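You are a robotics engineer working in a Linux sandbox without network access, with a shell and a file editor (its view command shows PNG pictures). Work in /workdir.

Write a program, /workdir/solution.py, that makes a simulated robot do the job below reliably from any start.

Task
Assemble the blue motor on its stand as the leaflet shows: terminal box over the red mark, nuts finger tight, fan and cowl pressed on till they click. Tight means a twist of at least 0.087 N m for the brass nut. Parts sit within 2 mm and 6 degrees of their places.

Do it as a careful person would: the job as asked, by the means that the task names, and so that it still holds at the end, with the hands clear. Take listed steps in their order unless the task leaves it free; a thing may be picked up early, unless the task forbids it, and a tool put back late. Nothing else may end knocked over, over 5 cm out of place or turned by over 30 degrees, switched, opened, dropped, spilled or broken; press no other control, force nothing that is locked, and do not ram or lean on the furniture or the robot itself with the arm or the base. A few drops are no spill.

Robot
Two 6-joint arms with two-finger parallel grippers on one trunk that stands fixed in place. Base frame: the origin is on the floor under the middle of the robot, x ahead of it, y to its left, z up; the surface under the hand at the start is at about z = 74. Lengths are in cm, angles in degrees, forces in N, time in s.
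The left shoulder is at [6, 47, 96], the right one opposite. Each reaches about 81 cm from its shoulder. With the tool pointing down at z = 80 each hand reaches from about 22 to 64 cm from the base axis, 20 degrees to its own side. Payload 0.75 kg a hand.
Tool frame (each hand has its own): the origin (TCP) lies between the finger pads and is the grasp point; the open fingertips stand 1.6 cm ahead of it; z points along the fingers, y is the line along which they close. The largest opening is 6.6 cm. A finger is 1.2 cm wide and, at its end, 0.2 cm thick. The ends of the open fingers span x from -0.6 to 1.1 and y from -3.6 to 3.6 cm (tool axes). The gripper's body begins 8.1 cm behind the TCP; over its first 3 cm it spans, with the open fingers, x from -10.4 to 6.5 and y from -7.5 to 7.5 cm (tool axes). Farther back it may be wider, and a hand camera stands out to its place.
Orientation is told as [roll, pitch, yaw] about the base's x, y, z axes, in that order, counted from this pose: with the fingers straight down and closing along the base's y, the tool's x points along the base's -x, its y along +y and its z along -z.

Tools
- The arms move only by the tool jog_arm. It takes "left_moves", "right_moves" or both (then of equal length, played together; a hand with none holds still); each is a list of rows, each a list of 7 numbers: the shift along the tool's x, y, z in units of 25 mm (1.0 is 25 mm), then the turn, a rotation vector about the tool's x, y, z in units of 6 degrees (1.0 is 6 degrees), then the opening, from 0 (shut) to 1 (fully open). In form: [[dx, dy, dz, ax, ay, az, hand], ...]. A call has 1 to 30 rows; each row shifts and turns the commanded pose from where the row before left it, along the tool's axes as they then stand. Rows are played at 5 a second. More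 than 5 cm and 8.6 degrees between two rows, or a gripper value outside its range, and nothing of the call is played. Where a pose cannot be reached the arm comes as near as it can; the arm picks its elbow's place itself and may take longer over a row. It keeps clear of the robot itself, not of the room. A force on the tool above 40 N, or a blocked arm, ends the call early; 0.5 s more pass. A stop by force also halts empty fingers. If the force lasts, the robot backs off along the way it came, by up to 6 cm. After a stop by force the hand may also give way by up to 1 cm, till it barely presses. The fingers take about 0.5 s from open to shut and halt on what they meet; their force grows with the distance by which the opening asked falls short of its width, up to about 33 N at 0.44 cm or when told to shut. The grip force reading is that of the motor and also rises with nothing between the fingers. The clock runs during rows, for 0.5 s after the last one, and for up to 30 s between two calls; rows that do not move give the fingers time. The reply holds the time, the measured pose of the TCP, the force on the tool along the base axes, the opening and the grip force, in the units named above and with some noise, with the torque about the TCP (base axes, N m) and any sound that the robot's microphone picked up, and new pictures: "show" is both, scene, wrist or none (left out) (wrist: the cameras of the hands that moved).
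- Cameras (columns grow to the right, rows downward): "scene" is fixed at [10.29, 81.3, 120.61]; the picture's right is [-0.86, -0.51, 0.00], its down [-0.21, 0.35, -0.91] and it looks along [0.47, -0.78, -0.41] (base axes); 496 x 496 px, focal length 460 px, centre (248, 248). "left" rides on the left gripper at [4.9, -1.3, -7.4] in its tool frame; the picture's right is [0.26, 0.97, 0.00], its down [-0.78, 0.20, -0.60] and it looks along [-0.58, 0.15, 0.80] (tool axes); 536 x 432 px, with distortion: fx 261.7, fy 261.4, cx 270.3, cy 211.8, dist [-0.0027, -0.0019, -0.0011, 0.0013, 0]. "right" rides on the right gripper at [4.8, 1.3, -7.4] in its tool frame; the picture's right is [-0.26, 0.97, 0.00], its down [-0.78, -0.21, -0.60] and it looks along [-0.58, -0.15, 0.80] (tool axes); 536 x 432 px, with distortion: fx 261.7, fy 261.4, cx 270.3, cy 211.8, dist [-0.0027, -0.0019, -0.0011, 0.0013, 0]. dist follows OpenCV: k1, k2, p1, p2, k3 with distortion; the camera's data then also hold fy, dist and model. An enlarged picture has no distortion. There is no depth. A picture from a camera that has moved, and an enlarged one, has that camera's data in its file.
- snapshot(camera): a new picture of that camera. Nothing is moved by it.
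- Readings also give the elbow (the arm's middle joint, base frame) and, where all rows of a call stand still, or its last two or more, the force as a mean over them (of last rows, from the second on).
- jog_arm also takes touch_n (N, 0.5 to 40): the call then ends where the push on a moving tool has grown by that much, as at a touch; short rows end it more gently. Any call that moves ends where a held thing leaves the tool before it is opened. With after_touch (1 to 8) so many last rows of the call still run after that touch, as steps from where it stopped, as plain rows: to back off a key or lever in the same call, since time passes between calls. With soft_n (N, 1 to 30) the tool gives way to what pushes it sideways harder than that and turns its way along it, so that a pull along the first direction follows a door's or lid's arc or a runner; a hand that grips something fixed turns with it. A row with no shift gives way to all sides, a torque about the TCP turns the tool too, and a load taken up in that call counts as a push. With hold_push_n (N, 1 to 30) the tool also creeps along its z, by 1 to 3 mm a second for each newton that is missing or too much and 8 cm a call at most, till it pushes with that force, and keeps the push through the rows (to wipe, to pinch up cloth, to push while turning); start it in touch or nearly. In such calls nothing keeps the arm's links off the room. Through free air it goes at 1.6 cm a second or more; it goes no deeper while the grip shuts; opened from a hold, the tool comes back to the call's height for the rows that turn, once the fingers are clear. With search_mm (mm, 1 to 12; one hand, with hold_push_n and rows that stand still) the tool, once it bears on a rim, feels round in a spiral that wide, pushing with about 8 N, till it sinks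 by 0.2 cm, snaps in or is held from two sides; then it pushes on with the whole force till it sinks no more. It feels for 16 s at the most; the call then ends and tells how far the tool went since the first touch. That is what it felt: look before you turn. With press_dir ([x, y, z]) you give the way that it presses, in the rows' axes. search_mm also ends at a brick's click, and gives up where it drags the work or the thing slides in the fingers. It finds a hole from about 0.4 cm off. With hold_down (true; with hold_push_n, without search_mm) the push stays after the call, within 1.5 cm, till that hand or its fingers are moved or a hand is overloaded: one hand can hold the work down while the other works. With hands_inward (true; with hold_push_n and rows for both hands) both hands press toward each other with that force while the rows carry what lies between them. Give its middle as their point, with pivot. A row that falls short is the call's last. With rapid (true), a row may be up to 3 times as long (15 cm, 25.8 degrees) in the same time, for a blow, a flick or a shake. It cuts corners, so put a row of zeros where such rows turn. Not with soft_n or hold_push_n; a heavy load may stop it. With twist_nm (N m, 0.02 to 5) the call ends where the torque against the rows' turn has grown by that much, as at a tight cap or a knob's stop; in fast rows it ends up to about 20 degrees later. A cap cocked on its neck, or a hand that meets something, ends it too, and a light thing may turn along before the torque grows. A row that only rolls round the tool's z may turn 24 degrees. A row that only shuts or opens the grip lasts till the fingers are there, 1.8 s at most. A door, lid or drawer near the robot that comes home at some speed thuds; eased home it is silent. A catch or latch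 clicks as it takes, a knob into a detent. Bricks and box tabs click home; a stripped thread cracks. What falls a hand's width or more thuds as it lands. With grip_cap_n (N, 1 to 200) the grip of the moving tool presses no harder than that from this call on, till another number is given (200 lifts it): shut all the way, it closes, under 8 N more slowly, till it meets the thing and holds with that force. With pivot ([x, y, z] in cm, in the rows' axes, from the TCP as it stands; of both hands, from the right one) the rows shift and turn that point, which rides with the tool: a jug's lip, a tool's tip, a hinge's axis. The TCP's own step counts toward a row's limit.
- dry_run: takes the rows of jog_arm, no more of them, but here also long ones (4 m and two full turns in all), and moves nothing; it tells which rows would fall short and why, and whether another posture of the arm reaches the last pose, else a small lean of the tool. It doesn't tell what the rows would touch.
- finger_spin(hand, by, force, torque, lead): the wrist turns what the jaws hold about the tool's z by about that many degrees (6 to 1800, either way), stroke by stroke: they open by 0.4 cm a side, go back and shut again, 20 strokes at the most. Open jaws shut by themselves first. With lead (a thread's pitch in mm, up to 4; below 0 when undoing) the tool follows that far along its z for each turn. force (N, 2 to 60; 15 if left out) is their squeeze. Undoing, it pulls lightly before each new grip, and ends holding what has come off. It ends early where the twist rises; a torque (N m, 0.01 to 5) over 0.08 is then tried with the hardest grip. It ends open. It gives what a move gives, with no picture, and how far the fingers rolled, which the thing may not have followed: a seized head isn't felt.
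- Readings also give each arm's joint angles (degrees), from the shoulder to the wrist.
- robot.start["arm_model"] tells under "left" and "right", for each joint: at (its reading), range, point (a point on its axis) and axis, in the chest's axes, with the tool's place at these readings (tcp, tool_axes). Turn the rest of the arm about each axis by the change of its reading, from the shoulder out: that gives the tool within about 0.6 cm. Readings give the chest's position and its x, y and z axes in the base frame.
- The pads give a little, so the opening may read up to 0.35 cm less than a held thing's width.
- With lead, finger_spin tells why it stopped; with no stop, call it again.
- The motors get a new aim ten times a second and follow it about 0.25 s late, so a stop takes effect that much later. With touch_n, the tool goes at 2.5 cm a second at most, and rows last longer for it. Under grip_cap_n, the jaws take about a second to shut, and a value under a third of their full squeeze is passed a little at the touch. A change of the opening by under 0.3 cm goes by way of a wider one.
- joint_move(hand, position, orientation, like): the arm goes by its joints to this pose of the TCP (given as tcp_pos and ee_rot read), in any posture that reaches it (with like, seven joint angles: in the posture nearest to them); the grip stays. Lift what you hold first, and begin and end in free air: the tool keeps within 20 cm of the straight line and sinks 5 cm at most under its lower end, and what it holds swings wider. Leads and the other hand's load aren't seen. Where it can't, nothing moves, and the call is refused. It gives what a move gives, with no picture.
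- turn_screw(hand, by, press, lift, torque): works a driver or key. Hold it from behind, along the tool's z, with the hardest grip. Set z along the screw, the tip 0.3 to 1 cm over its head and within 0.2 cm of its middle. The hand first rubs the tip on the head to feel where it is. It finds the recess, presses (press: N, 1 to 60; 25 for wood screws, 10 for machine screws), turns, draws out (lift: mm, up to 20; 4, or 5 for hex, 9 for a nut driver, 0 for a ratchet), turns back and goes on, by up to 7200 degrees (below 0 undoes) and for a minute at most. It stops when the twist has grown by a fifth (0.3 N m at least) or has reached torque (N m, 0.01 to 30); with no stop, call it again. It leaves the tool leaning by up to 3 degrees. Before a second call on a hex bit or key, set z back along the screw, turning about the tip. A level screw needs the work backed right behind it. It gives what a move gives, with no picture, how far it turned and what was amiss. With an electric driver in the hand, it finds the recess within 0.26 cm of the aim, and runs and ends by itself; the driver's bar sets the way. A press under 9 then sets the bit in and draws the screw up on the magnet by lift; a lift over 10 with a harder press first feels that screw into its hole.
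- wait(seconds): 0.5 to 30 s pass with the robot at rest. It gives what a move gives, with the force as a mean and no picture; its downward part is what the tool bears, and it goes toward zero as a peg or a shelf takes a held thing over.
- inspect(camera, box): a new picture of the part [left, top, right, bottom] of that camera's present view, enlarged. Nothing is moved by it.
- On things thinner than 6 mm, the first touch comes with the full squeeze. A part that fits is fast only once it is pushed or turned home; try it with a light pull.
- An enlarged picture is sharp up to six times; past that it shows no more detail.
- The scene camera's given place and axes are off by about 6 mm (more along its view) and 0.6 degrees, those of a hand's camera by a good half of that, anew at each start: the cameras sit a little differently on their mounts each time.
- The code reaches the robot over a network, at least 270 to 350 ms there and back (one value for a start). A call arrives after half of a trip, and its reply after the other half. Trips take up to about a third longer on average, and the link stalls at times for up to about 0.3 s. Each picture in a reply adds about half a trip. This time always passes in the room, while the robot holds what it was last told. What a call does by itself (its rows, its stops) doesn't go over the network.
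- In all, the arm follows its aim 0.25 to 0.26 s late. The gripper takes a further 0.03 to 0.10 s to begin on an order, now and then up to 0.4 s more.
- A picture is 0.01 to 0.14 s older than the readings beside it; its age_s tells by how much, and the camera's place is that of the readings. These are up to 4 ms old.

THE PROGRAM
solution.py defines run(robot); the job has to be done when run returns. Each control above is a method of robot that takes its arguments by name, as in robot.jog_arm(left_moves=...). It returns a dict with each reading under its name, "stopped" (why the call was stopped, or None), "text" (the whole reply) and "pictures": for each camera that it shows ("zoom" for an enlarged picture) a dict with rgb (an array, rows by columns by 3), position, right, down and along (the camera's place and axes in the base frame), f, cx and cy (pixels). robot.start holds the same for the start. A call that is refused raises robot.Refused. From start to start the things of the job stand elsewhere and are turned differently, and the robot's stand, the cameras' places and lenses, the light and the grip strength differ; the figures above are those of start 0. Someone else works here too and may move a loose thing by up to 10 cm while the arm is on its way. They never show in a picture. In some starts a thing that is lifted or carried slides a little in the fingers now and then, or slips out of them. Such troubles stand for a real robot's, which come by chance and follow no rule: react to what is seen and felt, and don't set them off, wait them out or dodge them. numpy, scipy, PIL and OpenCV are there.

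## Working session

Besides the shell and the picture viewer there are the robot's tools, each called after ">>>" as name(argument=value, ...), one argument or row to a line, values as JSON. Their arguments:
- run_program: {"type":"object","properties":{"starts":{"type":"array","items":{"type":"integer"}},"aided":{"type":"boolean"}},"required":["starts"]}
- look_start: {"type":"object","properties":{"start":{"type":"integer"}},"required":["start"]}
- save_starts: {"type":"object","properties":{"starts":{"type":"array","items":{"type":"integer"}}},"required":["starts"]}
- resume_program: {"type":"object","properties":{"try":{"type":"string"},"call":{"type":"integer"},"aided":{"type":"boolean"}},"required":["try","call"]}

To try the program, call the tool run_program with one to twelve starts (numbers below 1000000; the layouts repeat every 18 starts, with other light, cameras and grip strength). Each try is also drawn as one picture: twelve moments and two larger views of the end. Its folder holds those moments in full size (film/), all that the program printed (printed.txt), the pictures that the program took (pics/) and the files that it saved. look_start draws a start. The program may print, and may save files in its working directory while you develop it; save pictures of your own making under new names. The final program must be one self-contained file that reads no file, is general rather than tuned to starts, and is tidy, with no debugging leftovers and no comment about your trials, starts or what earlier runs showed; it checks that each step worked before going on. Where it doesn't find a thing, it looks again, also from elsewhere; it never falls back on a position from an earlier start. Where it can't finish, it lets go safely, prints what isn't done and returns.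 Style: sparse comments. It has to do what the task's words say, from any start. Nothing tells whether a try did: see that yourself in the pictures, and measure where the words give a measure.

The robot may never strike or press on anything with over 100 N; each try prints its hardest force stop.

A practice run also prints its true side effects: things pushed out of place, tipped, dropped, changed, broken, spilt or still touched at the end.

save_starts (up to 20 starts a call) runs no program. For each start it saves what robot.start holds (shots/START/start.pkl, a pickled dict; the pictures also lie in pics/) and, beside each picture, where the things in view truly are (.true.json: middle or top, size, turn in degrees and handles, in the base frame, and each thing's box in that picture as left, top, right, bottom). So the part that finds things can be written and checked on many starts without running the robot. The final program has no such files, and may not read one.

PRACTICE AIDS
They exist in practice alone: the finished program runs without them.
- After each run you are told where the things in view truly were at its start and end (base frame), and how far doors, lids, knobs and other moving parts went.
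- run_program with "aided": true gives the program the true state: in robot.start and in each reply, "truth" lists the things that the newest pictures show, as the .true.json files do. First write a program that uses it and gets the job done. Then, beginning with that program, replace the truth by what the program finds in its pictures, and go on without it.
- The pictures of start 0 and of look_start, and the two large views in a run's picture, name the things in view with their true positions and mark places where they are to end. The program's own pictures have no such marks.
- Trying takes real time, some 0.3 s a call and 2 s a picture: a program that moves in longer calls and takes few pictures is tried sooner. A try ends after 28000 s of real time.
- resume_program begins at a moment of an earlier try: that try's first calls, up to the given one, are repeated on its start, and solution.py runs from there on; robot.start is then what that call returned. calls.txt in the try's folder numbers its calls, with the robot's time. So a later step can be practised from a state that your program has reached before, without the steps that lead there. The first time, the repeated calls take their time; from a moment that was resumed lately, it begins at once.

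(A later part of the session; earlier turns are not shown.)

```bash
cd /workdir && cat src/e_world.py src/f_move.py src/g_survey.py
```

```text
# ---------------------------------------------------------------- what is where

# Unknowns of an arm: joint offsets, camera mount, sag, and play that differs from pose to pose.
PLAY_DOUBT = np.array([0.04, 0.05, 0.07, 0.1, 0.1, 0.1])
ARM_DOUBT = np.r_[1, 0.7, 0.7, 3, 1.5, 3, [0.35] * 3, [0.35] * 3, 0.25, 0.25, 0.4, PLAY_DOUBT]
SLOT = {'left': slice(0, 21), 'right': slice(21, 42), 'scene': slice(42, 48), 'stand': slice(48, 54)}


class World:
    """Estimates the errors of arms and cameras together with the poses of the things that they see."""

    def __init__(self, robot):
        self.robot = robot
        self.x = np.zeros(54)
        self.cov = np.diag(np.r_[ARM_DOUBT, ARM_DOUBT, [0.7] * 3, [0.6] * 3, 3, 3, 0.03, 0.01, 0.01, 4] ** 2)
        self.hands = {name: Hand(robot, name, self.x[SLOT[name]]) for name in ('left', 'right')}
        self.stand_guess = np.eye(4)
        self.stand = Thing(STAND, 'stand', np.eye(4))
        self.things, self.trays, self.bench = [], [], None
        self.lenses = {name: View(picture).lens() for name, picture in robot.start['pictures'].items()}

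    def anchor(self, name, x=None, joints=None):
        x = self.x if x is None else x
        if name == 'bench':
            return np.eye(4)
        if name == 'stand':
            return nudged(self.stand_guess, x[SLOT[name]])
        return self.hands[name].tool(joints and joints[name], x[SLOT[name]])

    def pose(self, thing):
        return self.anchor(thing.anchor) @ thing.local

    def camera(self, view, x=None):
        x = self.x if x is None else x
        if view.name == 'scene':
            return nudged(view.read, x[SLOT['scene']])
        return self.anchor(view.name, x, view.joints) @ self.hands[view.name].eye(x[SLOT[view.name]])

    def motor(self):
        return [self.stand] + [t for t in self.things if t.anchor == 'stand']

    def fingers(self, hand):
        return [Thing(None, hand.name, frame([0, side * hand.gap / 2, 0]), spread(0.01, 0.01, 0.1, 0.1), shape)
                for side, shape in FINGERTIPS.items()]

    def forget_play(self, hand, scale=1.0):
        at = np.arange(54)[SLOT[hand.name]][15:]
        self.x[at] = self.cov[at] = self.cov[:, at] = 0
        self.cov[at, at] = (PLAY_DOUBT * scale) ** 2

    def view(self, name, picture):
        view = View(picture)
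        view.name, view.joints = name, {n: hand.q for n, hand in self.hands.items()}
        if name in self.hands:
            hand = self.hands[name]
            hand.q = view.joints[name] = hand.joints_at(view.read @ inv(hand.mount), hand.q)
            for side in (-1, 1):
                corners = np.array([[(x, side * (y + hand.gap / 2), z) for x in (x0, x1) for y in (y0, y1)]
                                    for z, x0, x1, y0, y1 in FINGER])
                uv = view.pixels(carry(inv(hand.eye()), corners))
                for a, b in zip(uv, uv[1:]):
                    cv2.fillConvexPoly(view.free, cv2.convexHull(np.r_[a, b].astype(np.int32)), 0)
            view.free = cv2.erode(view.free, np.ones((2 * int(1.5 + view.f / 250) + 1,) * 2, np.uint8))
        view.pose = self.camera(view)
        return view

    def look(self, name, point=None, radius=None):
        """A new picture, enlarged round a point if one is given."""
        if point is None:
            return self.view(name, self.robot.snapshot(camera=name)['pictures'][name])
        f, centre, size, pose = self.lenses[name]
        if name in self.hands:
            pose = self.hands[name].tool() @ self.hands[name].eye()
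        local = carry(inv(pose), point)
        scale = f / max(local[2], 1)
        half = size * np.clip(radius * scale / size[1], 1 / 12, 0.49)
        middle = np.clip(centre + local[:2] * scale, half, size - half)
        box = [int(round(v)) for v in (*(middle - half), *(middle + half))]
        return self.view(name, self.robot.inspect(camera=name, box=box)['pictures']['zoom'])

    def fit(self, view, things, learn=True, search=0.0, start=None):
        """Draws the things' edges onto those of the picture and leaves on each how well it then matches.

        The first thing is sought up to `search` cm away. Returns a function that makes the outcome the new belief.
        """
        loose = [t for t in things if t.doubt is not None]
        slots = {t: slice(54 + 6 * i, 60 + 6 * i) for i, t in enumerate(loose)}
        cov = block_diag(self.cov if learn else np.eye(54) * 1e-10, *[t.doubt + np.eye(6) * 1e-10 for t in loose])
        prior = np.linalg.inv(cov)
        d = np.zeros(len(cov))
        if start is not None:
            d[:54] = start

        def anchors(x):
            into = inv(self.camera(view, x))
            return {name: into @ self.anchor(name, x, view.joints) for name in {t.anchor for t in things}}

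        def poses():
            at = anchors(self.x + d[:54])
            return [at[t.anchor] @ (nudged(t.local, d[slots[t]]) if t in slots else t.local) for t in things]

        base = anchors(self.x)
        drift = {name: np.zeros((6, len(d))) for name in base}
        for name in ({view.name} | set(base)) & set(SLOT) if learn else ():
            for i in range(54)[SLOT[name]]:
                for key, moved in anchors(self.x + 0.01 * np.eye(54)[i]).items():
                    drift[key][:, i] = gap_to(np.eye(4), moved @ inv(base[key])) * 100
        levers = []
        for t, M in zip(things, poses()):
            lever = drift[t.anchor].copy()
            if t in slots:
                R = base[t.anchor][:3, :3]
                lever[:, slots[t]] = np.block([[R, np.radians(np.cross(M[:3, 3], R.T)).T], [0 * R, R]])
            levers.append(lever)

        def outlines():
            placed = list(zip(things, poses()))
            return [view.edges_of(t.shape, M, [(o.shape, N) for o, N in placed if o is not t and o.kind])
                    for t, M in placed]

        seen = outlines()
        if search and len(seen[0][0]) > 10:
            M, rows = poses()[0], seen[0][0]
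            middle = carry(M, rows[:, :3].mean(0))
            grid = np.array([(x, y, 0) for x in range(-15, 16) for y in range(-15, 16)]) * search / 15
            score = view.likeness(rows, M, grid, max(1.5, search / 15 * view.f / middle[2]))
            shift = grid[np.argmax(score * (1 - 0.1 * (grid ** 2).sum(1) / search ** 2))]
            across = np.c_[np.eye(2), -middle[:2] / middle[2]]
            J = np.c_[across, np.radians(np.cross(middle, across))] @ levers[0]
            d += cov @ J.T @ np.linalg.solve(J @ cov @ J.T + 1e-6 * np.eye(2), shift[:2])
        for turn, width in enumerate((5, 5, 4, 3, 3, 2, 2, 1.5, 1.2, 1.2)):
            if turn == 5 or (search and turn == 0):
                seen = outlines()
            H, b = prior.copy(), -prior @ d
            for t, M, lever, (rows, share) in zip(things, poses(), levers, seen):
                t.match, t.seen = 0.0, share
                if len(rows) < 8:
                    continue
                local = carry(M, rows[:, :3])
                normals = view.normals(local, rows[:, 3:6] @ M[:3, :3].T)
                scale = view.f / local[:, 2]
                sigma = np.hypot(width, 0.008 * width * scale)
                offsets, strength = view.edges_across(view.pixels(local), normals, int(2.3 * sigma.mean()) + 1)
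                pull = strength * np.exp(-0.5 * (offsets / sigma[:, None]) ** 2)
                total = pull.sum(1) + 1e-9
                weight = rows[:, 9] * total / (total + 0.25) / (3 * sigma ** 2)
                g = np.c_[normals, -(normals * local[:, :2]).sum(1) / local[:, 2]] * scale[:, None]
                J = np.c_[g, np.radians(np.cross(local, g))]
                H += lever.T @ (J.T @ (J * weight[:, None])) @ lever
                b += lever.T @ (J.T @ (weight * (pull * offsets).sum(1) / total))
                t.match = float(np.average(np.minimum(2 * pull.max(1), 1), weights=rows[:, 9]))
            d += np.linalg.solve(H, b)
        for t, M in zip(things, poses()):
            t.tint = float(view.tint(t.shape, M)[0])

        def accept():
            after = np.linalg.inv(H)
            if learn:
                self.x += d[:54]
                self.cov = (after[:54, :54] + after[:54, :54].T) / 2
                view.pose = self.camera(view)
            for thing, slot in slots.items():
                thing.local, thing.doubt = nudged(thing.local, d[slot]), after[slot, slot]
        return accept

    def detect(self, view, kind, centre, radius, count=1, fallen=False, least=0.6):
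        """Things of this kind that lie near centre, the best matching first."""
        turns = np.arange(0, kind.period, 25 / kind.radius ** 0.7 if kind is not NUT else 15) if kind.period else [0]
        if fallen and kind.lying:
            lying = frame(-rot_y(90)[:, 2] * kind.height / 2, rot_y(90))
            rests = [frame(UP * (z + kind.lying), rot_z(a)) @ lying for z in kind.levels
                     for a in np.arange(0, 360, 16 / kind.span ** 0.5)]
        else:
            rests = [frame(UP * z, rot_z(a)) for z in kind.levels[:None if fallen else 1] for a in turns]
        step = float(np.clip(0.16 * kind.span ** 0.6, 0.15, 0.4))
        found = []
        for T in view.candidates(kind.shape, rests, np.asarray(centre), radius, step, 2 * count + 3):
            thing = Thing(kind, 'bench', T, spread(0.5, 0.12, 0.3, 8))
            self.fit(view, [thing], learn=False)()
            if thing.match > least and thing.tint > 0.5 and thing.seen > 0.5:
                found.append(thing)
        best = []
        for thing in sorted(found, key=lambda t: -t.match):
            if all(norm(self.middle(thing) - self.middle(other)) > 1.3 * kind.radius for other in best):
                best.append(thing)
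        return best[:count]

    def middle(self, thing):
        return carry(self.pose(thing), UP * thing.kind.height / 2)


# ---------------------------------------------------------------- getting about

OVERHEAD = BENCH + 16.5


def distance_to_cylinders(points, cylinders):
    x, y, radius, z0, z1 = cylinders.T
    out = np.hypot(points[:, 0:1] - x, points[:, 1:2] - y) - radius
    over = np.maximum(points[:, 2:3] - z1, z0 - points[:, 2:3])
    return np.where((out > 0) & (over > 0), np.hypot(out, over), np.maximum(out, over))


def lowest(T, load):
    points = [FINGER_POINTS[:8] + [0, 3.3, 0], FINGER_POINTS[:8] - [0, 3.5, 0], BODY_CORNERS]
    if load:
        points.append(carry(load.local, load.kind.cloud))
    return carry(T, np.concatenate(points))[:, 2].min()


def climb(hand, T, level, load):
    """Poses from T straight up, till all of the hand and its load is above the level."""
    poses, lift, weight = [T], 0, weight_of(load)
    stretch = max(min(hand.stretch(T) + 0.3, 60.3), longest_stretch(weight) + 0.6 - weight / 2)
    while lowest(poses[-1], load) < level:
        lift += min(1 + lift / 2, 3 - 2 * weight, level + 0.2 - lowest(poses[-1], load))
        poses.append(hand.leaned_to_reach(shifted(T, UP * lift), stretch))
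    return poses


def route(hand, start, goal, load):
    """The way up, and the way across and down again; a short way is taken at the height of its ends."""
    way = gap_to(start, goal)
    level = max(lowest(start, load), lowest(goal, load)) - 0.3 if norm(way[:2]) < 2.5 and norm(way[3:]) < 8 else OVERHEAD
    for extra in (0, 2, 4, 6):
        up, down = climb(hand, start, level + extra, load), climb(hand, goal, level + extra, load)
        a, b = hand.inverse(hand.spared(up, load)[-1]), hand.inverse(down[-1])
        steps = int(np.abs((b - a) / [3, 4, 5, 7, 7, 7]).max() * (1 + 1.5 * weight_of(load))) + 2
        across = [hand.forward(q) for q in np.linspace(a, b, steps)[1:-1]]
        if all(lowest(T, load) > level - 0.7 for T in across):
            break
    return up[1:], across + down[::-1]


class Mover(World):
    """Moves the hands between places without meeting anything."""

    def travel(self, hand, goal):
        for _ in range(2):
            up, onward = route(hand, hand.tool(), goal, hand.load)
            why = None
            if hand.drift > 20 and not weight_of(hand.load) and lowest(onward[0], hand.load) > OVERHEAD - 1:
                why, up = hand.follow(up), []
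                hand.resync()
            why = why or hand.follow(up + onward)
            self.forget_play(hand)
            if not why:
                return
        raise Trouble(f'the {hand.name} arm stopped: {why}')

    def park(self, hand):
        spot = frame(hand.shoulder + [27, 6 * hand.side, 5], attitude(13 * hand.side, 0))
        if norm(hand.tool()[:3, 3] - spot[:3, 3]) > 3:
            self.travel(hand, spot)

    def use(self, hand):
        for other in self.hands.values():
            if other is not hand:
                self.park(other)
        return hand

    def nearest_hand(self, point):
        return min(self.hands.values(), key=lambda hand: norm(hand.shoulder[:2] - point[:2]))

    def face(self, hand, point, distance=24.0, lean=0.0, turn=0.0, roll=0.0):
        """Goes to where the hand's camera looks at a point from above everything else."""
        eye, yaw = hand.eye(), heading(point - hand.shoulder)
        for more in range(0, 60, 4):
            R = rot_z(yaw) @ rot_y(-more) @ attitude(turn, lean) @ rot([roll, 0, 0])
            T = frame(point - R @ carry(eye, [0, -0.25 * distance, 0.97 * distance]), R)
            T = shifted(T, [max(0, 24 - T[0, 3]), 0, max(0, OVERHEAD + 0.3 - lowest(T, hand.load))])
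            if hand.reaches(T):
                return self.travel(self.use(hand), T)
        raise Trouble(f'the {hand.name} arm cannot look there')


# ---------------------------------------------------------------- finding things

class Finder(Mover):
    """Calibrates the arms on the stand and finds the parts."""

    def see_fingers(self, hand):
        view = self.look(hand.name, carry(hand.tool(), [0.3, 0, 0.8]), 4.5)
        view.free[:] = 1
        fingers = self.fingers(hand)
        accept = self.fit(view, fingers, search=0.9)
        if min(finger.match for finger in fingers) > 0.45:
            accept()

    def stand_sightings(self):
        """Likely poses of the stand, from one picture after another."""
        middle = np.array([48.0, 3.0, DECK])
        for thing in self.detect(self.look('scene', middle, 22), STAND, middle, 24, 2, least=0.4):
            yield thing.local
        for y in (10, -10, 28, -28):
            spot = middle * [1, 0, 1] + [0, y, 0]
            hand = self.nearest_hand(spot)
            self.face(hand, spot, 30)
            for thing in self.detect(self.look(hand.name), STAND, spot, 20, 2, least=0.35):
                yield thing.local

    def see_stand(self, hand, first):
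        view = self.look(hand.name, carry(self.pose(self.stand), UP * 2), 11 if first else 9)
        best = (0.42, None)
        for twist, roll in ((0, 0), (4, 0), (-4, 0), (0, 4), (0, -4), (3, 3), (3, -3), (-3, 3), (-3, -3))[:9 if first else 1]:
            start = np.zeros(len(self.x))
            start[SLOT[hand.name]][[3, 5]] = twist, roll
            accept = self.fit(view, self.motor(), search=3.5 if first else 0.8, start=start)
            if self.stand.match > best[0]:
                best = (self.stand.match, accept)
        log('stand', hand.name, best[0], self.stand.match)
        if best[1]:
            best[1]()
        return best[1] is not None

    def calibrate(self, hand):
        good = 0
        for lean, turn, roll in ((5, 0, 0), (5, 25, 0), (15, 50, 15), (32, 0, 0), (15, -50, -15), (-10, -20, 10)):
            self.face(hand, carry(self.pose(self.stand), UP * 2), 24, lean, turn, roll)
            good += self.see_stand(hand, first=not good) or (good and self.see_stand(hand, first=True))
        log('errors', hand.name, hand.errors[:15], 'stand', self.pose(self.stand)[:3, 3], heading(self.pose(self.stand)[:, 0]))
        return good >= 4

    def find_stand(self):
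        for hand in self.hands.values():
            self.see_fingers(hand)
        x, cov = self.x.copy(), self.cov.copy()
        for pose in self.stand_sightings():
            self.stand_guess = frame([*pose[:2, 3], DECK], rot_z(heading(pose[:, 0])))
            if all(self.calibrate(hand) for hand in self.hands.values()):
                return
            self.x[:], self.cov = x, cov.copy()
        raise Trouble('the stand was not found')

    def lacking(self, kind):
        return NEEDED[kind] - sum(thing.kind is kind for thing in self.things)

    def is_new(self, view, thing):
        """Whether what was seen is something else than a piece of a known thing."""
        middle, eye = self.middle(thing), view.pose[:3, 3]
        ray = middle + np.outer(np.arange(-3, 15, 0.3), unit(eye - middle))
        for other in [self.stand] + self.things:
            depth = distance_to_cylinders(carry(inv(self.pose(other)), ray), other.kind.bulk).min(1)
            if depth[10] < -0.3 or (thing.kind.span < 1 and other is not self.stand and depth.min() < 0.2):
                return False
            if other.kind is thing.kind and norm(self.middle(other) - middle) < 1.3 * thing.kind.radius:
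                return False
        return True

    def find_box(self, view, stator):
        """Turns the stator's model by quarters till its box and cup lie on the two black sides; True if it did."""
        T, drum, light = self.pose(stator), Shape(1).turned([(4.2, 0), (4.2, 6.6), (0, 6.6)]), np.full(4, np.nan)
        for side in range(4):
            spots = (ring(0.5, 3.4, 12) + [5.3, 0, 0]) @ rot_z(90 * side).T
            uv = view.project(carry(T, spots[~drum.hides(spots, carry(inv(T), view.pose[:3, 3]))]))
            uv = uv[view.shows(uv)].astype(int)
            if len(uv) > 2:
                light[side] = np.log(np.median(view.rgb[uv[:, 1], uv[:, 0]].max(1)) + 6.0)
        light = np.nan_to_num(light - (np.nanmax(light, initial=0) + np.nanmin(light, initial=9)) / 2)
        both = light + np.roll(light, -1)
        log('box', light)
        if both[0] < both.min() + 0.3:
            return False
        stator.local = stator.local @ frame(R=rot_z(90 * np.argmin(both)))
        return True

    def gather(self, view, kinds, centre, radius, fallen=False):
        for kind in kinds:
            if self.lacking(kind):
                least = 0.6 if kind.span > 3 else 0.82 if kind is WASHER else 0.7
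                for thing in self.detect(view, kind, centre, radius, NEEDED[kind] + 2 * (kind.span < 1), fallen, least):
                    if self.lacking(kind) and self.is_new(view, thing):
                        self.things.append(thing)
                        if kind is STATOR:
                            self.find_box(view, thing)

    def survey(self):
        stand = self.pose(self.stand)[:3, 3] - 3 * UP
        large = [kind for kind in NEEDED if kind.span > 1]
        for x, y in ((-10, -20), (6, -20), (-3, -36), (8, 0), (-14, 0), (8, 18), (-10, 24), (9, 32)):
            if any(map(self.lacking, large)):
                spot = stand + [x, y, 0]
                hand = self.hands['right' if y < 0 else 'left']
                self.face(hand, spot, 28)
                self.gather(self.look(hand.name), large, spot, 20)
        rings = [self.middle(thing) for thing in self.things if thing.kind in (BEARING, SPACER)]
        for turn in (0, 30, -30):
            if rings and (self.lacking(NUT) or self.lacking(WASHER)):
                hand = self.nearest_hand(rings[0])
                self.face(hand, np.mean(rings, 0), 24, 5, turn)
                for spot in rings:
                    self.gather(self.look(hand.name, spot, 8), (BEARING, SPACER, NUT, WASHER), spot, 8)
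        self.trays = [(*self.middle(t)[:2], 3.2, BENCH, TRAY_TOP) for t in self.things
                      if t.kind.span < 2 and t.local[2, 3] > BENCH + 0.5]
        covered = np.concatenate([carry(self.pose(t), t.kind.cloud)[:, :2] for t in self.things + [self.stand]])
        self.bench = covered.min(0), covered.max(0)
        log('lacking', [(k.name, self.lacking(k)) for k in NEEDED if self.lacking(k)])

    def sees(self, hand, thing, search):
        """Looks whether a thing still lies where it did, and sharpens its pose."""
        view = self.look(hand.name, self.middle(thing), 1.15 * thing.kind.span + search + 0.6)
        thing.doubt = spread(search / 2, 0.08, 0.3, 6)
        accept = self.fit(view, [thing], learn=False, search=search)
        log('sees', thing.kind.name, thing.match, thing.tint, thing.seen)
        if thing.match < 0.55 or thing.tint < 0.4:
            keep(self, view, [thing], 'NOT SEEN')
            return False
        accept()
        return not (thing.kind is STATOR and self.find_box(view, thing))
```

```bash
cd /workdir && cat src/h_plan.py src/i_pick.py src/z_main.py
```

```text
# ---------------------------------------------------------------- choosing a grasp

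ALL_ROUND = range(0, 360, 15)
LEANS = (0, 4, 8, 12, 16, 20, 25, 30, 35, 40, 45)


class Grip:
    """A place to pinch a part: its middle, its width, and how low the fingertips may go."""

    def __init__(self, point, width, floor, depth=0.25, yaws=ALL_ROUND, leans=LEANS, tilt=(0, 0, 0), ahead=0.0,
                 slack=0.9, cost=0.0):
        self.point, self.width, self.gap, self.cost = np.array(point, float), width, width + slack, cost
        grasps = []
        for lean, yaw in ((lean, yaw) for lean in leans for yaw in yaws):
            R = rot(tilt) @ attitude(yaw, lean)
            pad = np.array([0.3 + (0.3 * (depth < 0.5) + ahead) * math.sin(math.radians(lean)), 0, 1.58 - depth])
            T = frame(self.point - R @ pad, R)
            short = floor - carry(T, FINGER_POINTS[:6])[:, 2].min()
            grasps.append(shifted(T, UP * (short if ahead else max(0, short))))
        self.grasps = np.array(grasps)


def stator_grip(side, outer, floor, roll, leans, cost=0.0):
    """One finger goes into the bore, the other outside; the hand rolls outward so that the stator cannot tip."""
    floor -= 0.0087 * roll * (outer - 2.1)
    return Grip(rot_z(side) @ [outer / 2 + 0.95, 0, floor + 0.25], outer - 1.95, floor, 0.25, (side + 90, side - 90), leans,
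                rot_z(side) @ [0, roll, 0], 0.9, 1.2, cost)


GRIPS = {SPACER: [Grip((0, 0, 0.25), 2.5, 0.05, 0.15)],
         BEARING: [Grip((0, 0, 0.55), 2.6, 0.3)],
         ROTOR: [Grip((0, 0, 10.9), 1.0, 9.8, 1.0, slack=1.6),
                 Grip((0, 0, 9.2), 1.4, 8.55, 0.6, leans=range(30, 70, 5), slack=2, cost=0.5)],
         STATOR: [stator_grip(0, 6.1, 4.2, 8, (18, 24, 30, 36, 42))],
         SHIELD: [Grip((0, 0, 1.5), 3.6, 1.0, 0.45)],
         WASHER: [Grip((0, 0, 0.1), 1.4, -0.45)],
         NUT: [Grip((0, 0, 0.65), 1.2, 0.2, 0.4, range(0, 360, 60))],
         FAN: [Grip((0, 0, 1.7), 1.8, 1.3, 0.35)],
         COWL: [Grip((0, 0, 3.65), 3.0, 3.25, 0.35)],
         CAPACITOR: [Grip((0, 0, 4.7), 2.5, 4.1, 0.5)]}
SLIDING_GRIPS = [*GRIPS[STATOR], stator_grip(0, 6.1, 3.7, 3, (0,)), stator_grip(90, 4.6, 2.8, 2, (0,), 0.7),
                 *[stator_grip(side, 4.1, 4.1, 5, (0, 24, 42), 1.5) for side in (165, 195, 255, 285)]]


def upright_cylinders(kind, T):
    """Cylinders that cover a part at T."""
    rows = []
    for x, y, radius, z0, z1 in kind.bulk:
        if abs(T[2, 2]) > 0.95:
            a, b = carry(T, [(x, y, z0), (x, y, z1)])
            rows.append((*(a + b)[:2] / 2, radius, min(a[2], b[2]), max(a[2], b[2])))
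        else:
            for c in carry(T, [(x, y, z) for z in np.linspace(z0, z1, int((z1 - z0) / radius) + 3)[1:-1]]):
                rows.append((*c[:2], radius, c[2] - radius, c[2] + radius))
    return np.array(rows)


def finger_points(gap):
    one = FINGER_POINTS + [0, gap / 2, 0]
    return np.r_[one, one * [1, -1, 1]]


def distance_to_body(T, points):
    """How near the gripper's body at T, or at each of a stack of poses, comes to the points."""
    local = ((points - T[..., None, :3, 3]) @ T[..., :3, :3])[..., None, :]
    out = np.maximum(np.maximum(BODY[:, 0] - local, local - BODY[:, 1]), 0)
    return np.linalg.norm(out, axis=-1).min((-1, -2), initial=9)


class Room:
    """What stands near a spot."""

    def __init__(self, world, spot, without):
        things = [t for t in [world.stand] + world.things if t is not without and t.anchor not in world.hands]
        solids = np.concatenate([upright_cylinders(t.kind, world.pose(t)) for t in things] +
                                [world.trays + [(0, 0, 500, 0, BENCH)]])
        cloud = np.concatenate([carry(world.pose(t), t.kind.cloud) for t in things])
        self.solids = solids[np.hypot(*(solids[:, :2] - spot[:2]).T) - solids[:, 2] < 15]
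        self.cloud = cloud[(np.hypot(*(cloud[:, :2] - spot[:2]).T) < 22) & (cloud[:, 2] > BENCH + 2)]

    def round(self, points):
        return distance_to_cylinders(points, self.solids).min()

    def tightness(self, T, gap):
        """A cost for the hand's being close to things at T; infinite if it meets one."""
        body = min(distance_to_body(T, self.cloud), carry(T, BODY_CORNERS)[:, 2].min() - TRAY_TOP)
        fingers = self.round(carry(T, finger_points(gap))) if body > 0.4 else 0
        return 4 * max(0, 0.6 - fingers) + max(0, 1.5 - body) if fingers > 0.05 else math.inf


def strain(hand, T, rise, weight):
    """A cost for the arm's posture as it comes straight down to T; infinite if it cannot."""
    top, longest, q = shifted(T, UP * rise), longest_stretch(weight), np.abs(hand.inverse(T))
    cost = (np.degrees(np.arccos(np.minimum(-T[..., 2, 2], 1))) / 12 + (q[..., 3] + q[..., 5]) / 70 +
            np.maximum(30 - q[..., 4], 0) / 10 + np.maximum(hand.stretch(top) + 1.8 - longest, 0) / 4)
    return np.where((T[..., 2, 2] < -0.45) & hand.reaches(top, longest) & hand.reaches(T, longest), cost, math.inf)


class Seat:
    """Where a part is to go. It first meets its guides `entry` higher and is let go `drop` higher."""

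    def __init__(self, kind, z, entry, drop=0.0, at=(0, 0), anchor='stand', turn=0):
        self.kind, self.point, self.entry, self.drop, self.anchor = kind, np.array([*at, z], float), entry, drop, anchor
        self.turns = range(turn, turn + 360, kind.period if kind in (STATOR, SHIELD) else 15)


Plan = namedtuple('Plan', 'cost hand grip grasp seat', defaults=[math.inf] + [None] * 4)


class Planner(Finder):
    """Chooses hands, grasps and places on the bench at which a part changes hands."""

    def seat_pose(self, seat, turn=None, height=0.0):
        return self.anchor(seat.anchor) @ frame(seat.point + UP * height, rot_z(seat.turns[0] if turn is None else turn))

    def best_turn(self, hand, seat, grasp, gap, room):
        """The cost of setting a part into its seat when it is held like this, and its turn there."""
        best = (math.inf, seat.turns[0])
        poses = np.array([self.seat_pose(seat, turn, seat.drop + 0.3) for turn in seat.turns]) @ grasp
        costs = strain(hand, poses, seat.entry - seat.drop + 1.5, seat.kind.weight)
        for i in np.argsort(costs):
            if costs[i] < best[0]:
                best = min(best, (costs[i] + room.tightness(poses[i], gap), seat.turns[i]))
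        return best

    def grasps(self, kind, pose):
        """The ways to reach a part that lies at pose, the easiest first."""
        found = [Plan(grip.cost + cost, hand, grip, grasp) for hand in self.hands.values() for grip in GRIPS[kind]
                 for grasp, cost in zip(grip.grasps, strain(hand, pose @ grip.grasps, 2.5, kind.weight)) if cost < math.inf]
        return sorted(found, key=lambda plan: plan.cost)

    def direct(self, thing, pose, seat, limit=math.inf, grasps=None):
        """The best way to take a thing from pose to a seat in one go."""
        here, there = Room(self, pose[:3, 3], thing), Room(self, self.seat_pose(seat)[:3, 3], thing)
        best, known = Plan(), {}
        for cost, hand, grip, grasp, _ in self.grasps(thing.kind, pose) if grasps is None else grasps:
            limit = min(limit, best.cost)
            if cost >= limit:
                break
            key = (hand, grip, *grasp[2].round(2), round(heading(grasp[:, 1])) % seat.turns.step)
            if key not in known:
                known[key] = self.best_turn(hand, seat, grasp, grip.width + 0.4, there)[0]
            cost += known[key]
            if cost < limit:
                cost += here.tightness(pose @ grasp, grip.gap)
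                if cost < limit:
                    best = Plan(cost, hand, grip, grasp, seat)
        return best

    def free_spots(self, thing):
        """Roomy places on the bench that both arms reach, each with a cost."""
        low, high = self.bench
        grid = np.array([(x, y, BENCH + 0.5) for x in np.arange(low[0] + min(thing.kind.radius, 4) + 0.5, high[0], 1.5)
                         for y in np.arange(max(low[1], -24), min(high[1], 24), 1.5)])
        solids = np.concatenate([upright_cylinders(t.kind, self.pose(t)) for t in [self.stand] + self.things
                                 if t is not thing] + [np.reshape(self.trays, (-1, 5))])
        room = distance_to_cylinders(grid, solids).min(1) - thing.kind.bulk[0, 2]
        far = np.max([np.hypot(*(grid[:, :2] - hand.shoulder[:2]).T) for hand in self.hands.values()], axis=0)
        cost = np.maximum(far - 56, 0) / 4 + np.maximum(5 - room, 0) / 2 + np.maximum(30 - grid[:, 0], 0) / 10
        spots = []
        for i in np.argsort(cost):
            if room[i] > 1 and far[i] < 72 and all(norm(grid[i, :2] - spot) > 2.5 for spot in spots):
                spots.append(grid[i, :2])
        return spots

    def plan(self, thing, seat):
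        """The next leg of a thing's way to its seat: there, or to a place where it can be gripped anew."""
        pose, kind = self.pose(thing), thing.kind
        grasps = self.grasps(kind, pose)
        best = self.direct(thing, pose, seat, grasps=grasps)
        for n, spot in enumerate(self.free_spots(thing)):
            if best.cost < kind.relay + 1 or (n > 7 and best.hand):
                break
            room = Room(self, spot, thing)
            for turn in range(0, kind.period, 15) if kind in (STATOR, SHIELD) else [0]:
                stop = Seat(kind, BENCH, 0.3, 0, spot, 'bench', turn)
                rest = self.seat_pose(stop)
                clear = distance_to_cylinders(carry(rest, kind.cloud), room.solids[:-1]).min(initial=9)
                if clear > 0.7:
                    extra = kind.relay + max(0, 2 - clear)
                    first = self.direct(thing, pose, stop, best.cost - extra, grasps)
                    if first.hand:
                        cost = extra + first.cost + self.direct(thing, rest, seat, best.cost - extra - first.cost).cost
                        if cost < best.cost:
                            best = first._replace(cost=cost)
        if not best.hand:
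            raise Trouble(f'the {kind.name} cannot be reached')
        return best

    def solids(self, things):
        return np.concatenate([upright_cylinders(t.kind, self.pose(t)) for t in things] + [np.zeros((0, 5))])

    def can_haul(self, hand, thing, grasp, pose, goal):
        """Whether a heavy thing gets from pose to goal, clear of all else, with what the shoulder can lift."""
        load = Thing(thing.kind, hand.name, inv(grasp))
        try:
            up, onward = route(hand, pose @ grasp, goal @ grasp, load)
        except Trouble:
            return False
        poses = np.array(hand.spared([pose @ grasp] + up + onward, load))
        solids = self.solids([self.stand] + [t for t in self.things if t is not thing and t.kind.span > 2])
        clear = [distance_to_cylinders(carry(T @ load.local, thing.kind.cloud), solids).min() for T in poses[:len(up)]]
        lifts = hand.inverse(poses)[:, 1]
        return (min(clear) > min(1.5, clear[0] - 0.1) and hand.reaches(poses, longest_stretch(thing.kind.weight) + 0.6).all()
                and norm(poses[-1] - onward[-1]) < 0.01 and (hand.lifts(poses[-1], load) or lifts.min() < lifts[-1] - 1.5))

    def sliding_plan(self, thing, seat):
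        """How the stator is slid along the bench to where one arm can lift it onto its seat.

        Returns the legs as (plan, poses) and the light things that lie in its way.
        """
        start, (low, _), stand = self.pose(thing), self.bench, self.pose(self.stand)[:3, 3]
        first = np.minimum(np.ceil((low + [5.5, 7] - start[:2, 3]) / 2), 0).astype(int)
        last = np.maximum((stand[:2] + [5, 14] - start[:2, 3]) // 2, 0).astype(int)
        size = (*(last - first + 1), 24)
        cells = np.array([nudged(start, np.r_[2 * (first + (i, j)), 0, 0, 0, 15 * k]) for i, j, k in np.ndindex(size)])
        cells, home = cells.reshape(*size, 4, 4), (*map(int, -first), 0)

        def clearance(solids):
            return np.min([(np.linalg.norm((cells @ [x, y, 0, 1])[..., None, :2] - solids[:, :2], axis=-1) -
                            solids[:, 2] - radius).min(-1) for x, y, radius, _, _ in thing.kind.bulk], axis=0)

        light = {t: clearance(self.solids([t])) for t in self.things if t.kind in (SHIELD, COWL, CAPACITOR, FAN)}
        fixed = clearance(np.r_[self.solids([self.stand] + [t for t in self.things if t is not thing and t not in light]),
                                np.reshape(self.trays, (-1, 5))])
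        toll = np.where(fixed < min(1, fixed[home]), math.inf, 0.1 + 0.1 * np.maximum(2.5 - fixed, 0))
        for clear in light.values():
            toll += 0.5 * (clear < min(1.2, clear[home])) + 0.05 * np.clip(2.5 - clear, 0, 2)
        tall = np.concatenate([carry(self.pose(t), t.kind.cloud) for t in self.motor()])
        tall = tall[tall[:, 2] > DECK + 3][::5]

        holds, there = [], Room(self, stand, thing)
        for hand, grip in ((hand, grip) for hand in self.hands.values() for grip in SLIDING_GRIPS):
            for grasp in grip.grasps:
                tools = cells @ grasp
                cost = strain(hand, tools, 3, 0.3) + toll
                near = (cost < math.inf) & (np.linalg.norm(tools[..., :2, 3] - stand[:2], axis=-1) < 21)
                cost[near] += np.where(distance_to_body(tools[near], tall) < 1.5, math.inf, 0)
                lift, goal = np.full(size, math.inf), None
                if grip in GRIPS[STATOR]:
                    seating, turn = self.best_turn(hand, seat, grasp, grip.width + 0.2, there)
                    goal = self.seat_pose(seat, turn, seat.entry + 2.3)
                    easy = hand.lifts(tools, Thing(STATOR, hand.name, inv(grasp)))
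                    high = hand.inverse(tools)[..., 1] < hand.inverse(goal @ grasp)[1] - 2
                    lift = np.where(easy | high, cost + seating + 0.7 * ~easy + np.maximum(4 - fixed, 0) / 4, math.inf)
                holds.append((Plan(grip.cost, hand, grip, grasp, seat), cost, lift, goal))

        moves = [(i, j, 0, math.hypot(i, j)) for i in (-1, 0, 1) for j in (-1, 0, 1) if i or j] + [(0, 0, 1, 1), (0, 0, -1, 1)]
        queue, came = [(0.0, ('rest', 0, home), None)], {}
        while queue:
            spent, state, before = heapq.heappop(queue)
            if state in came:
                continue
            came[state] = before
            mode, n, cell = state
            if mode == 'lift':
                plan, _, _, goal = holds[n]
                if self.can_haul(plan.hand, thing, plan.grasp, cells[cell], goal):
                    break
                continue
            if mode == 'rest':
                ways = [(extra, (kind, m, cell)) for m, (plan, cost, lift, _) in enumerate(holds)
                        for extra, kind in ((2 + plan.cost + cost[cell] / 2, 'slide'), (lift[cell], 'lift'))]
            else:
                ways = [(0, ('rest', 0, cell))]
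                for i, j, k, length in moves:
                    to = (cell[0] + i, cell[1] + j, (cell[2] + k) % 24)
                    if 0 <= to[0] < size[0] and 0 <= to[1] < size[1]:
                        ways.append((length * (toll[to] + 0.01 * holds[n][1][to]), ('slide', n, to)))
            for extra, after in ways:
                if extra < math.inf and after not in came:
                    heapq.heappush(queue, (spent + float(extra), after, state))
        else:
            raise Trouble('the stator cannot be brought within reach')
        legs, passed = [], []
        while state:
            mode, n, cell = state
            if mode != 'rest':
                passed.insert(0, cell)
            elif passed:
                legs, passed = [(plan, passed)] + legs, []
            plan, state = holds[n][0], came[state]
        in_way = [t for t, clear in light.items()
                  if any(clear[cell] < min(1.2, clear[home]) for _, passed in legs for cell in passed)]
        return [(plan, [cells[cell] for cell in passed]) for plan, passed in legs], in_way


# ---------------------------------------------------------------- taking and setting down

class Handler(Planner):
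    def approach(self, hand, thing, grip, grasp):
        """Brings the open fingers round a thing, looking at it on the way. False if it is no longer there."""
        def target(rise):
            return shifted(self.pose(thing) @ grasp, UP * rise)

        before = self.middle(thing)
        top = carry(self.pose(thing), thing.kind.cloud)[:, 2].max()
        hover = top + 1.0 - carry(target(0), finger_points(grip.gap))[:, 2].min()
        hand.opening = 1.0
        level = max(OVERHEAD, top + 4)
        back = min(18, (target(0)[2, 3] - 1.5 - level) / target(0)[2, 2])
        lookout = hand.leaned_to_reach(target(0) @ frame(-UP * back))
        self.travel(self.use(hand), climb(hand, lookout, level, None)[-1])
        if not self.sees(hand, thing, 1.2) or norm(self.middle(thing) - before) > 1.2:
            return False
        hand.opening = min(1.0, grip.gap / WIDEST)
        self.travel(hand, target(max(hover, 2)))
        if not self.sees(hand, thing, 0.5):
            return False
        return norm(hand.home_in(TIP, target(0), 0.15, 1.5)) < 0.35

    def close_on(self, hand, thing, grip):
        pose = self.pose(thing)
        hand.set_gap(0)
        log('gap', hand.gap, 'for', grip.width)
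        if not grip.width - 0.5 < hand.gap < 1.05 * grip.width + 0.15:
            hand.set_gap(grip.gap)
            return False
        local = inv(hand.tool()) @ pose
        thing.anchor, thing.local = hand.name, shifted(local, [0, -carry(local, grip.point)[1], 0])
        hand.load = thing
        return True

    def see_load(self, hand, point, radius, search=0.0):
        """Measures how the load sits in the fingers, and where the hand is over the motor."""
        thing = hand.load
        thing.doubt = np.diag(np.square([0.08, 0.08, 0.06, 1.5, 2, 1.5]))
        view = self.look(hand.name, point, radius)
        accept = self.fit(view, [thing] + self.motor(), search=search)
        if thing.match > 0.45:
            accept()
        else:
            keep(self, view, [thing] + self.motor(), 'LOAD %.2f' % thing.match)
        return thing.match > 0.45

    def take_up(self, hand, thing, grip, grasp):
        if not (self.approach(hand, thing, grip, grasp) and self.close_on(hand, thing, grip)):
            return False
        hand.line_to(shifted(hand.tool(), UP * 2.5))
        return self.see_load(hand, self.middle(thing), thing.kind.span + 1, 0.4)

    def drag(self, hand, thing, grip, grasp, path):
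        """Slides a thing along the bench through these poses."""
        if not (self.approach(hand, thing, grip, grasp) and self.close_on(hand, thing, grip)):
            return False
        hand.load, start, poses = None, hand.tool(), []
        held, z = inv(thing.local), start[2, 3] - 0.2
        for goal in (T @ held for T in path[1:]):
            way = gap_to(start, goal) * [1, 1, 0, 1, 1, 1]
            poses += [shifted(nudged(start, way * u), UP * (z - start[2, 3])) for u in (1 / 3, 2 / 3, 1)]
            start = goal
        hand.follow(poses)
        T, hand.load = self.pose(thing), thing
        self.release(hand, grip, 'bench', frame([*T[:2, 3], BENCH], rot_z(heading(T[:, 0]))))
        return True

    def sink(self, hand, depth, push, steer=None):
        """Lets the load down by depth, or till it presses with that force. Tells how much of the way is left."""
        point = hand.load.local[:3, 3]
        floor, push = carry(hand.tool(), point)[2] - depth, push + 8 * weight_of(hand.load)
        for _ in range(25):
            at = carry(hand.tool(), point)
            left, missing = at[2] - floor, push - (hand.force[2] - hand.free)
            log('   sink', left, hand.force, at[:2] - (steer[:2] if steer is not None else 0))
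            if left < 0.08 or missing < 0:
                break
            leg = np.clip(min(left, missing / 14), 0.15, 0.6 if steer is None else 0.3)
            if hand.slide(np.r_[np.zeros(2) if steer is None else 0.6 * (steer - at)[:2], -leg]):
                break
        return carry(hand.tool(), point)[2] - floor

    def bring(self, hand, seat, grip):
        """Holds the load just over the place where it first meets its guides."""
        thing = hand.load
        room = Room(self, self.seat_pose(seat, 0)[:3, 3], thing)
        cost, turn = self.best_turn(hand, seat, inv(thing.local), grip.width + 0.5, room)
        log('bring', cost, turn)
        self.travel(hand, hand.leaned_to_reach(self.seat_pose(seat, turn, seat.entry + 2.3) @ inv(thing.local)))
        for height, within, askew in ((1.1, 0.5, 0.7), (0.25, 0.09 if seat.anchor == 'stand' else 0.4, 1.3)):
            if not self.see_load(hand, self.seat_pose(seat, turn, seat.entry + 0.5)[:3, 3], thing.kind.radius + 3):
                raise Trouble(f'the {thing.kind.name} has left the fingers')
            hand.home_in(thing.local[:3, 3], self.seat_pose(seat, turn, seat.entry + height) @ inv(thing.local), within, askew)
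        hand.free = hand.force[2]
        return turn

    def height_over(self, seat, thing):
        return (self.pose(thing) - self.seat_pose(seat, 0))[2, 3]

    def thread(self, hand, seat):
        """Gets the load onto its guides and down to where it is let go."""
        thing, axis = hand.load, self.seat_pose(seat, 0)[:3, 3]
        self.sink(hand, self.height_over(seat, thing) - max(seat.entry - 0.3, seat.drop), 6, axis)
        for radius in (0.15, 0.25, 0.35, None):
            self.sink(hand, self.height_over(seat, thing) - (seat.drop or -0.5), 7)
            if self.height_over(seat, thing) < seat.drop + 0.17:
                return True
            if radius:
                hand.stir(radius)
        return False

    def release(self, hand, grip, anchor, local):
        thing, hand.load = hand.load, None
        hand.set_gap(grip.width + 0.6)
        thing.anchor, thing.local, thing.doubt = anchor, local, None
        hand.slide(UP * 2.5, 0.5)


class Fitter(Handler):
    pass
```

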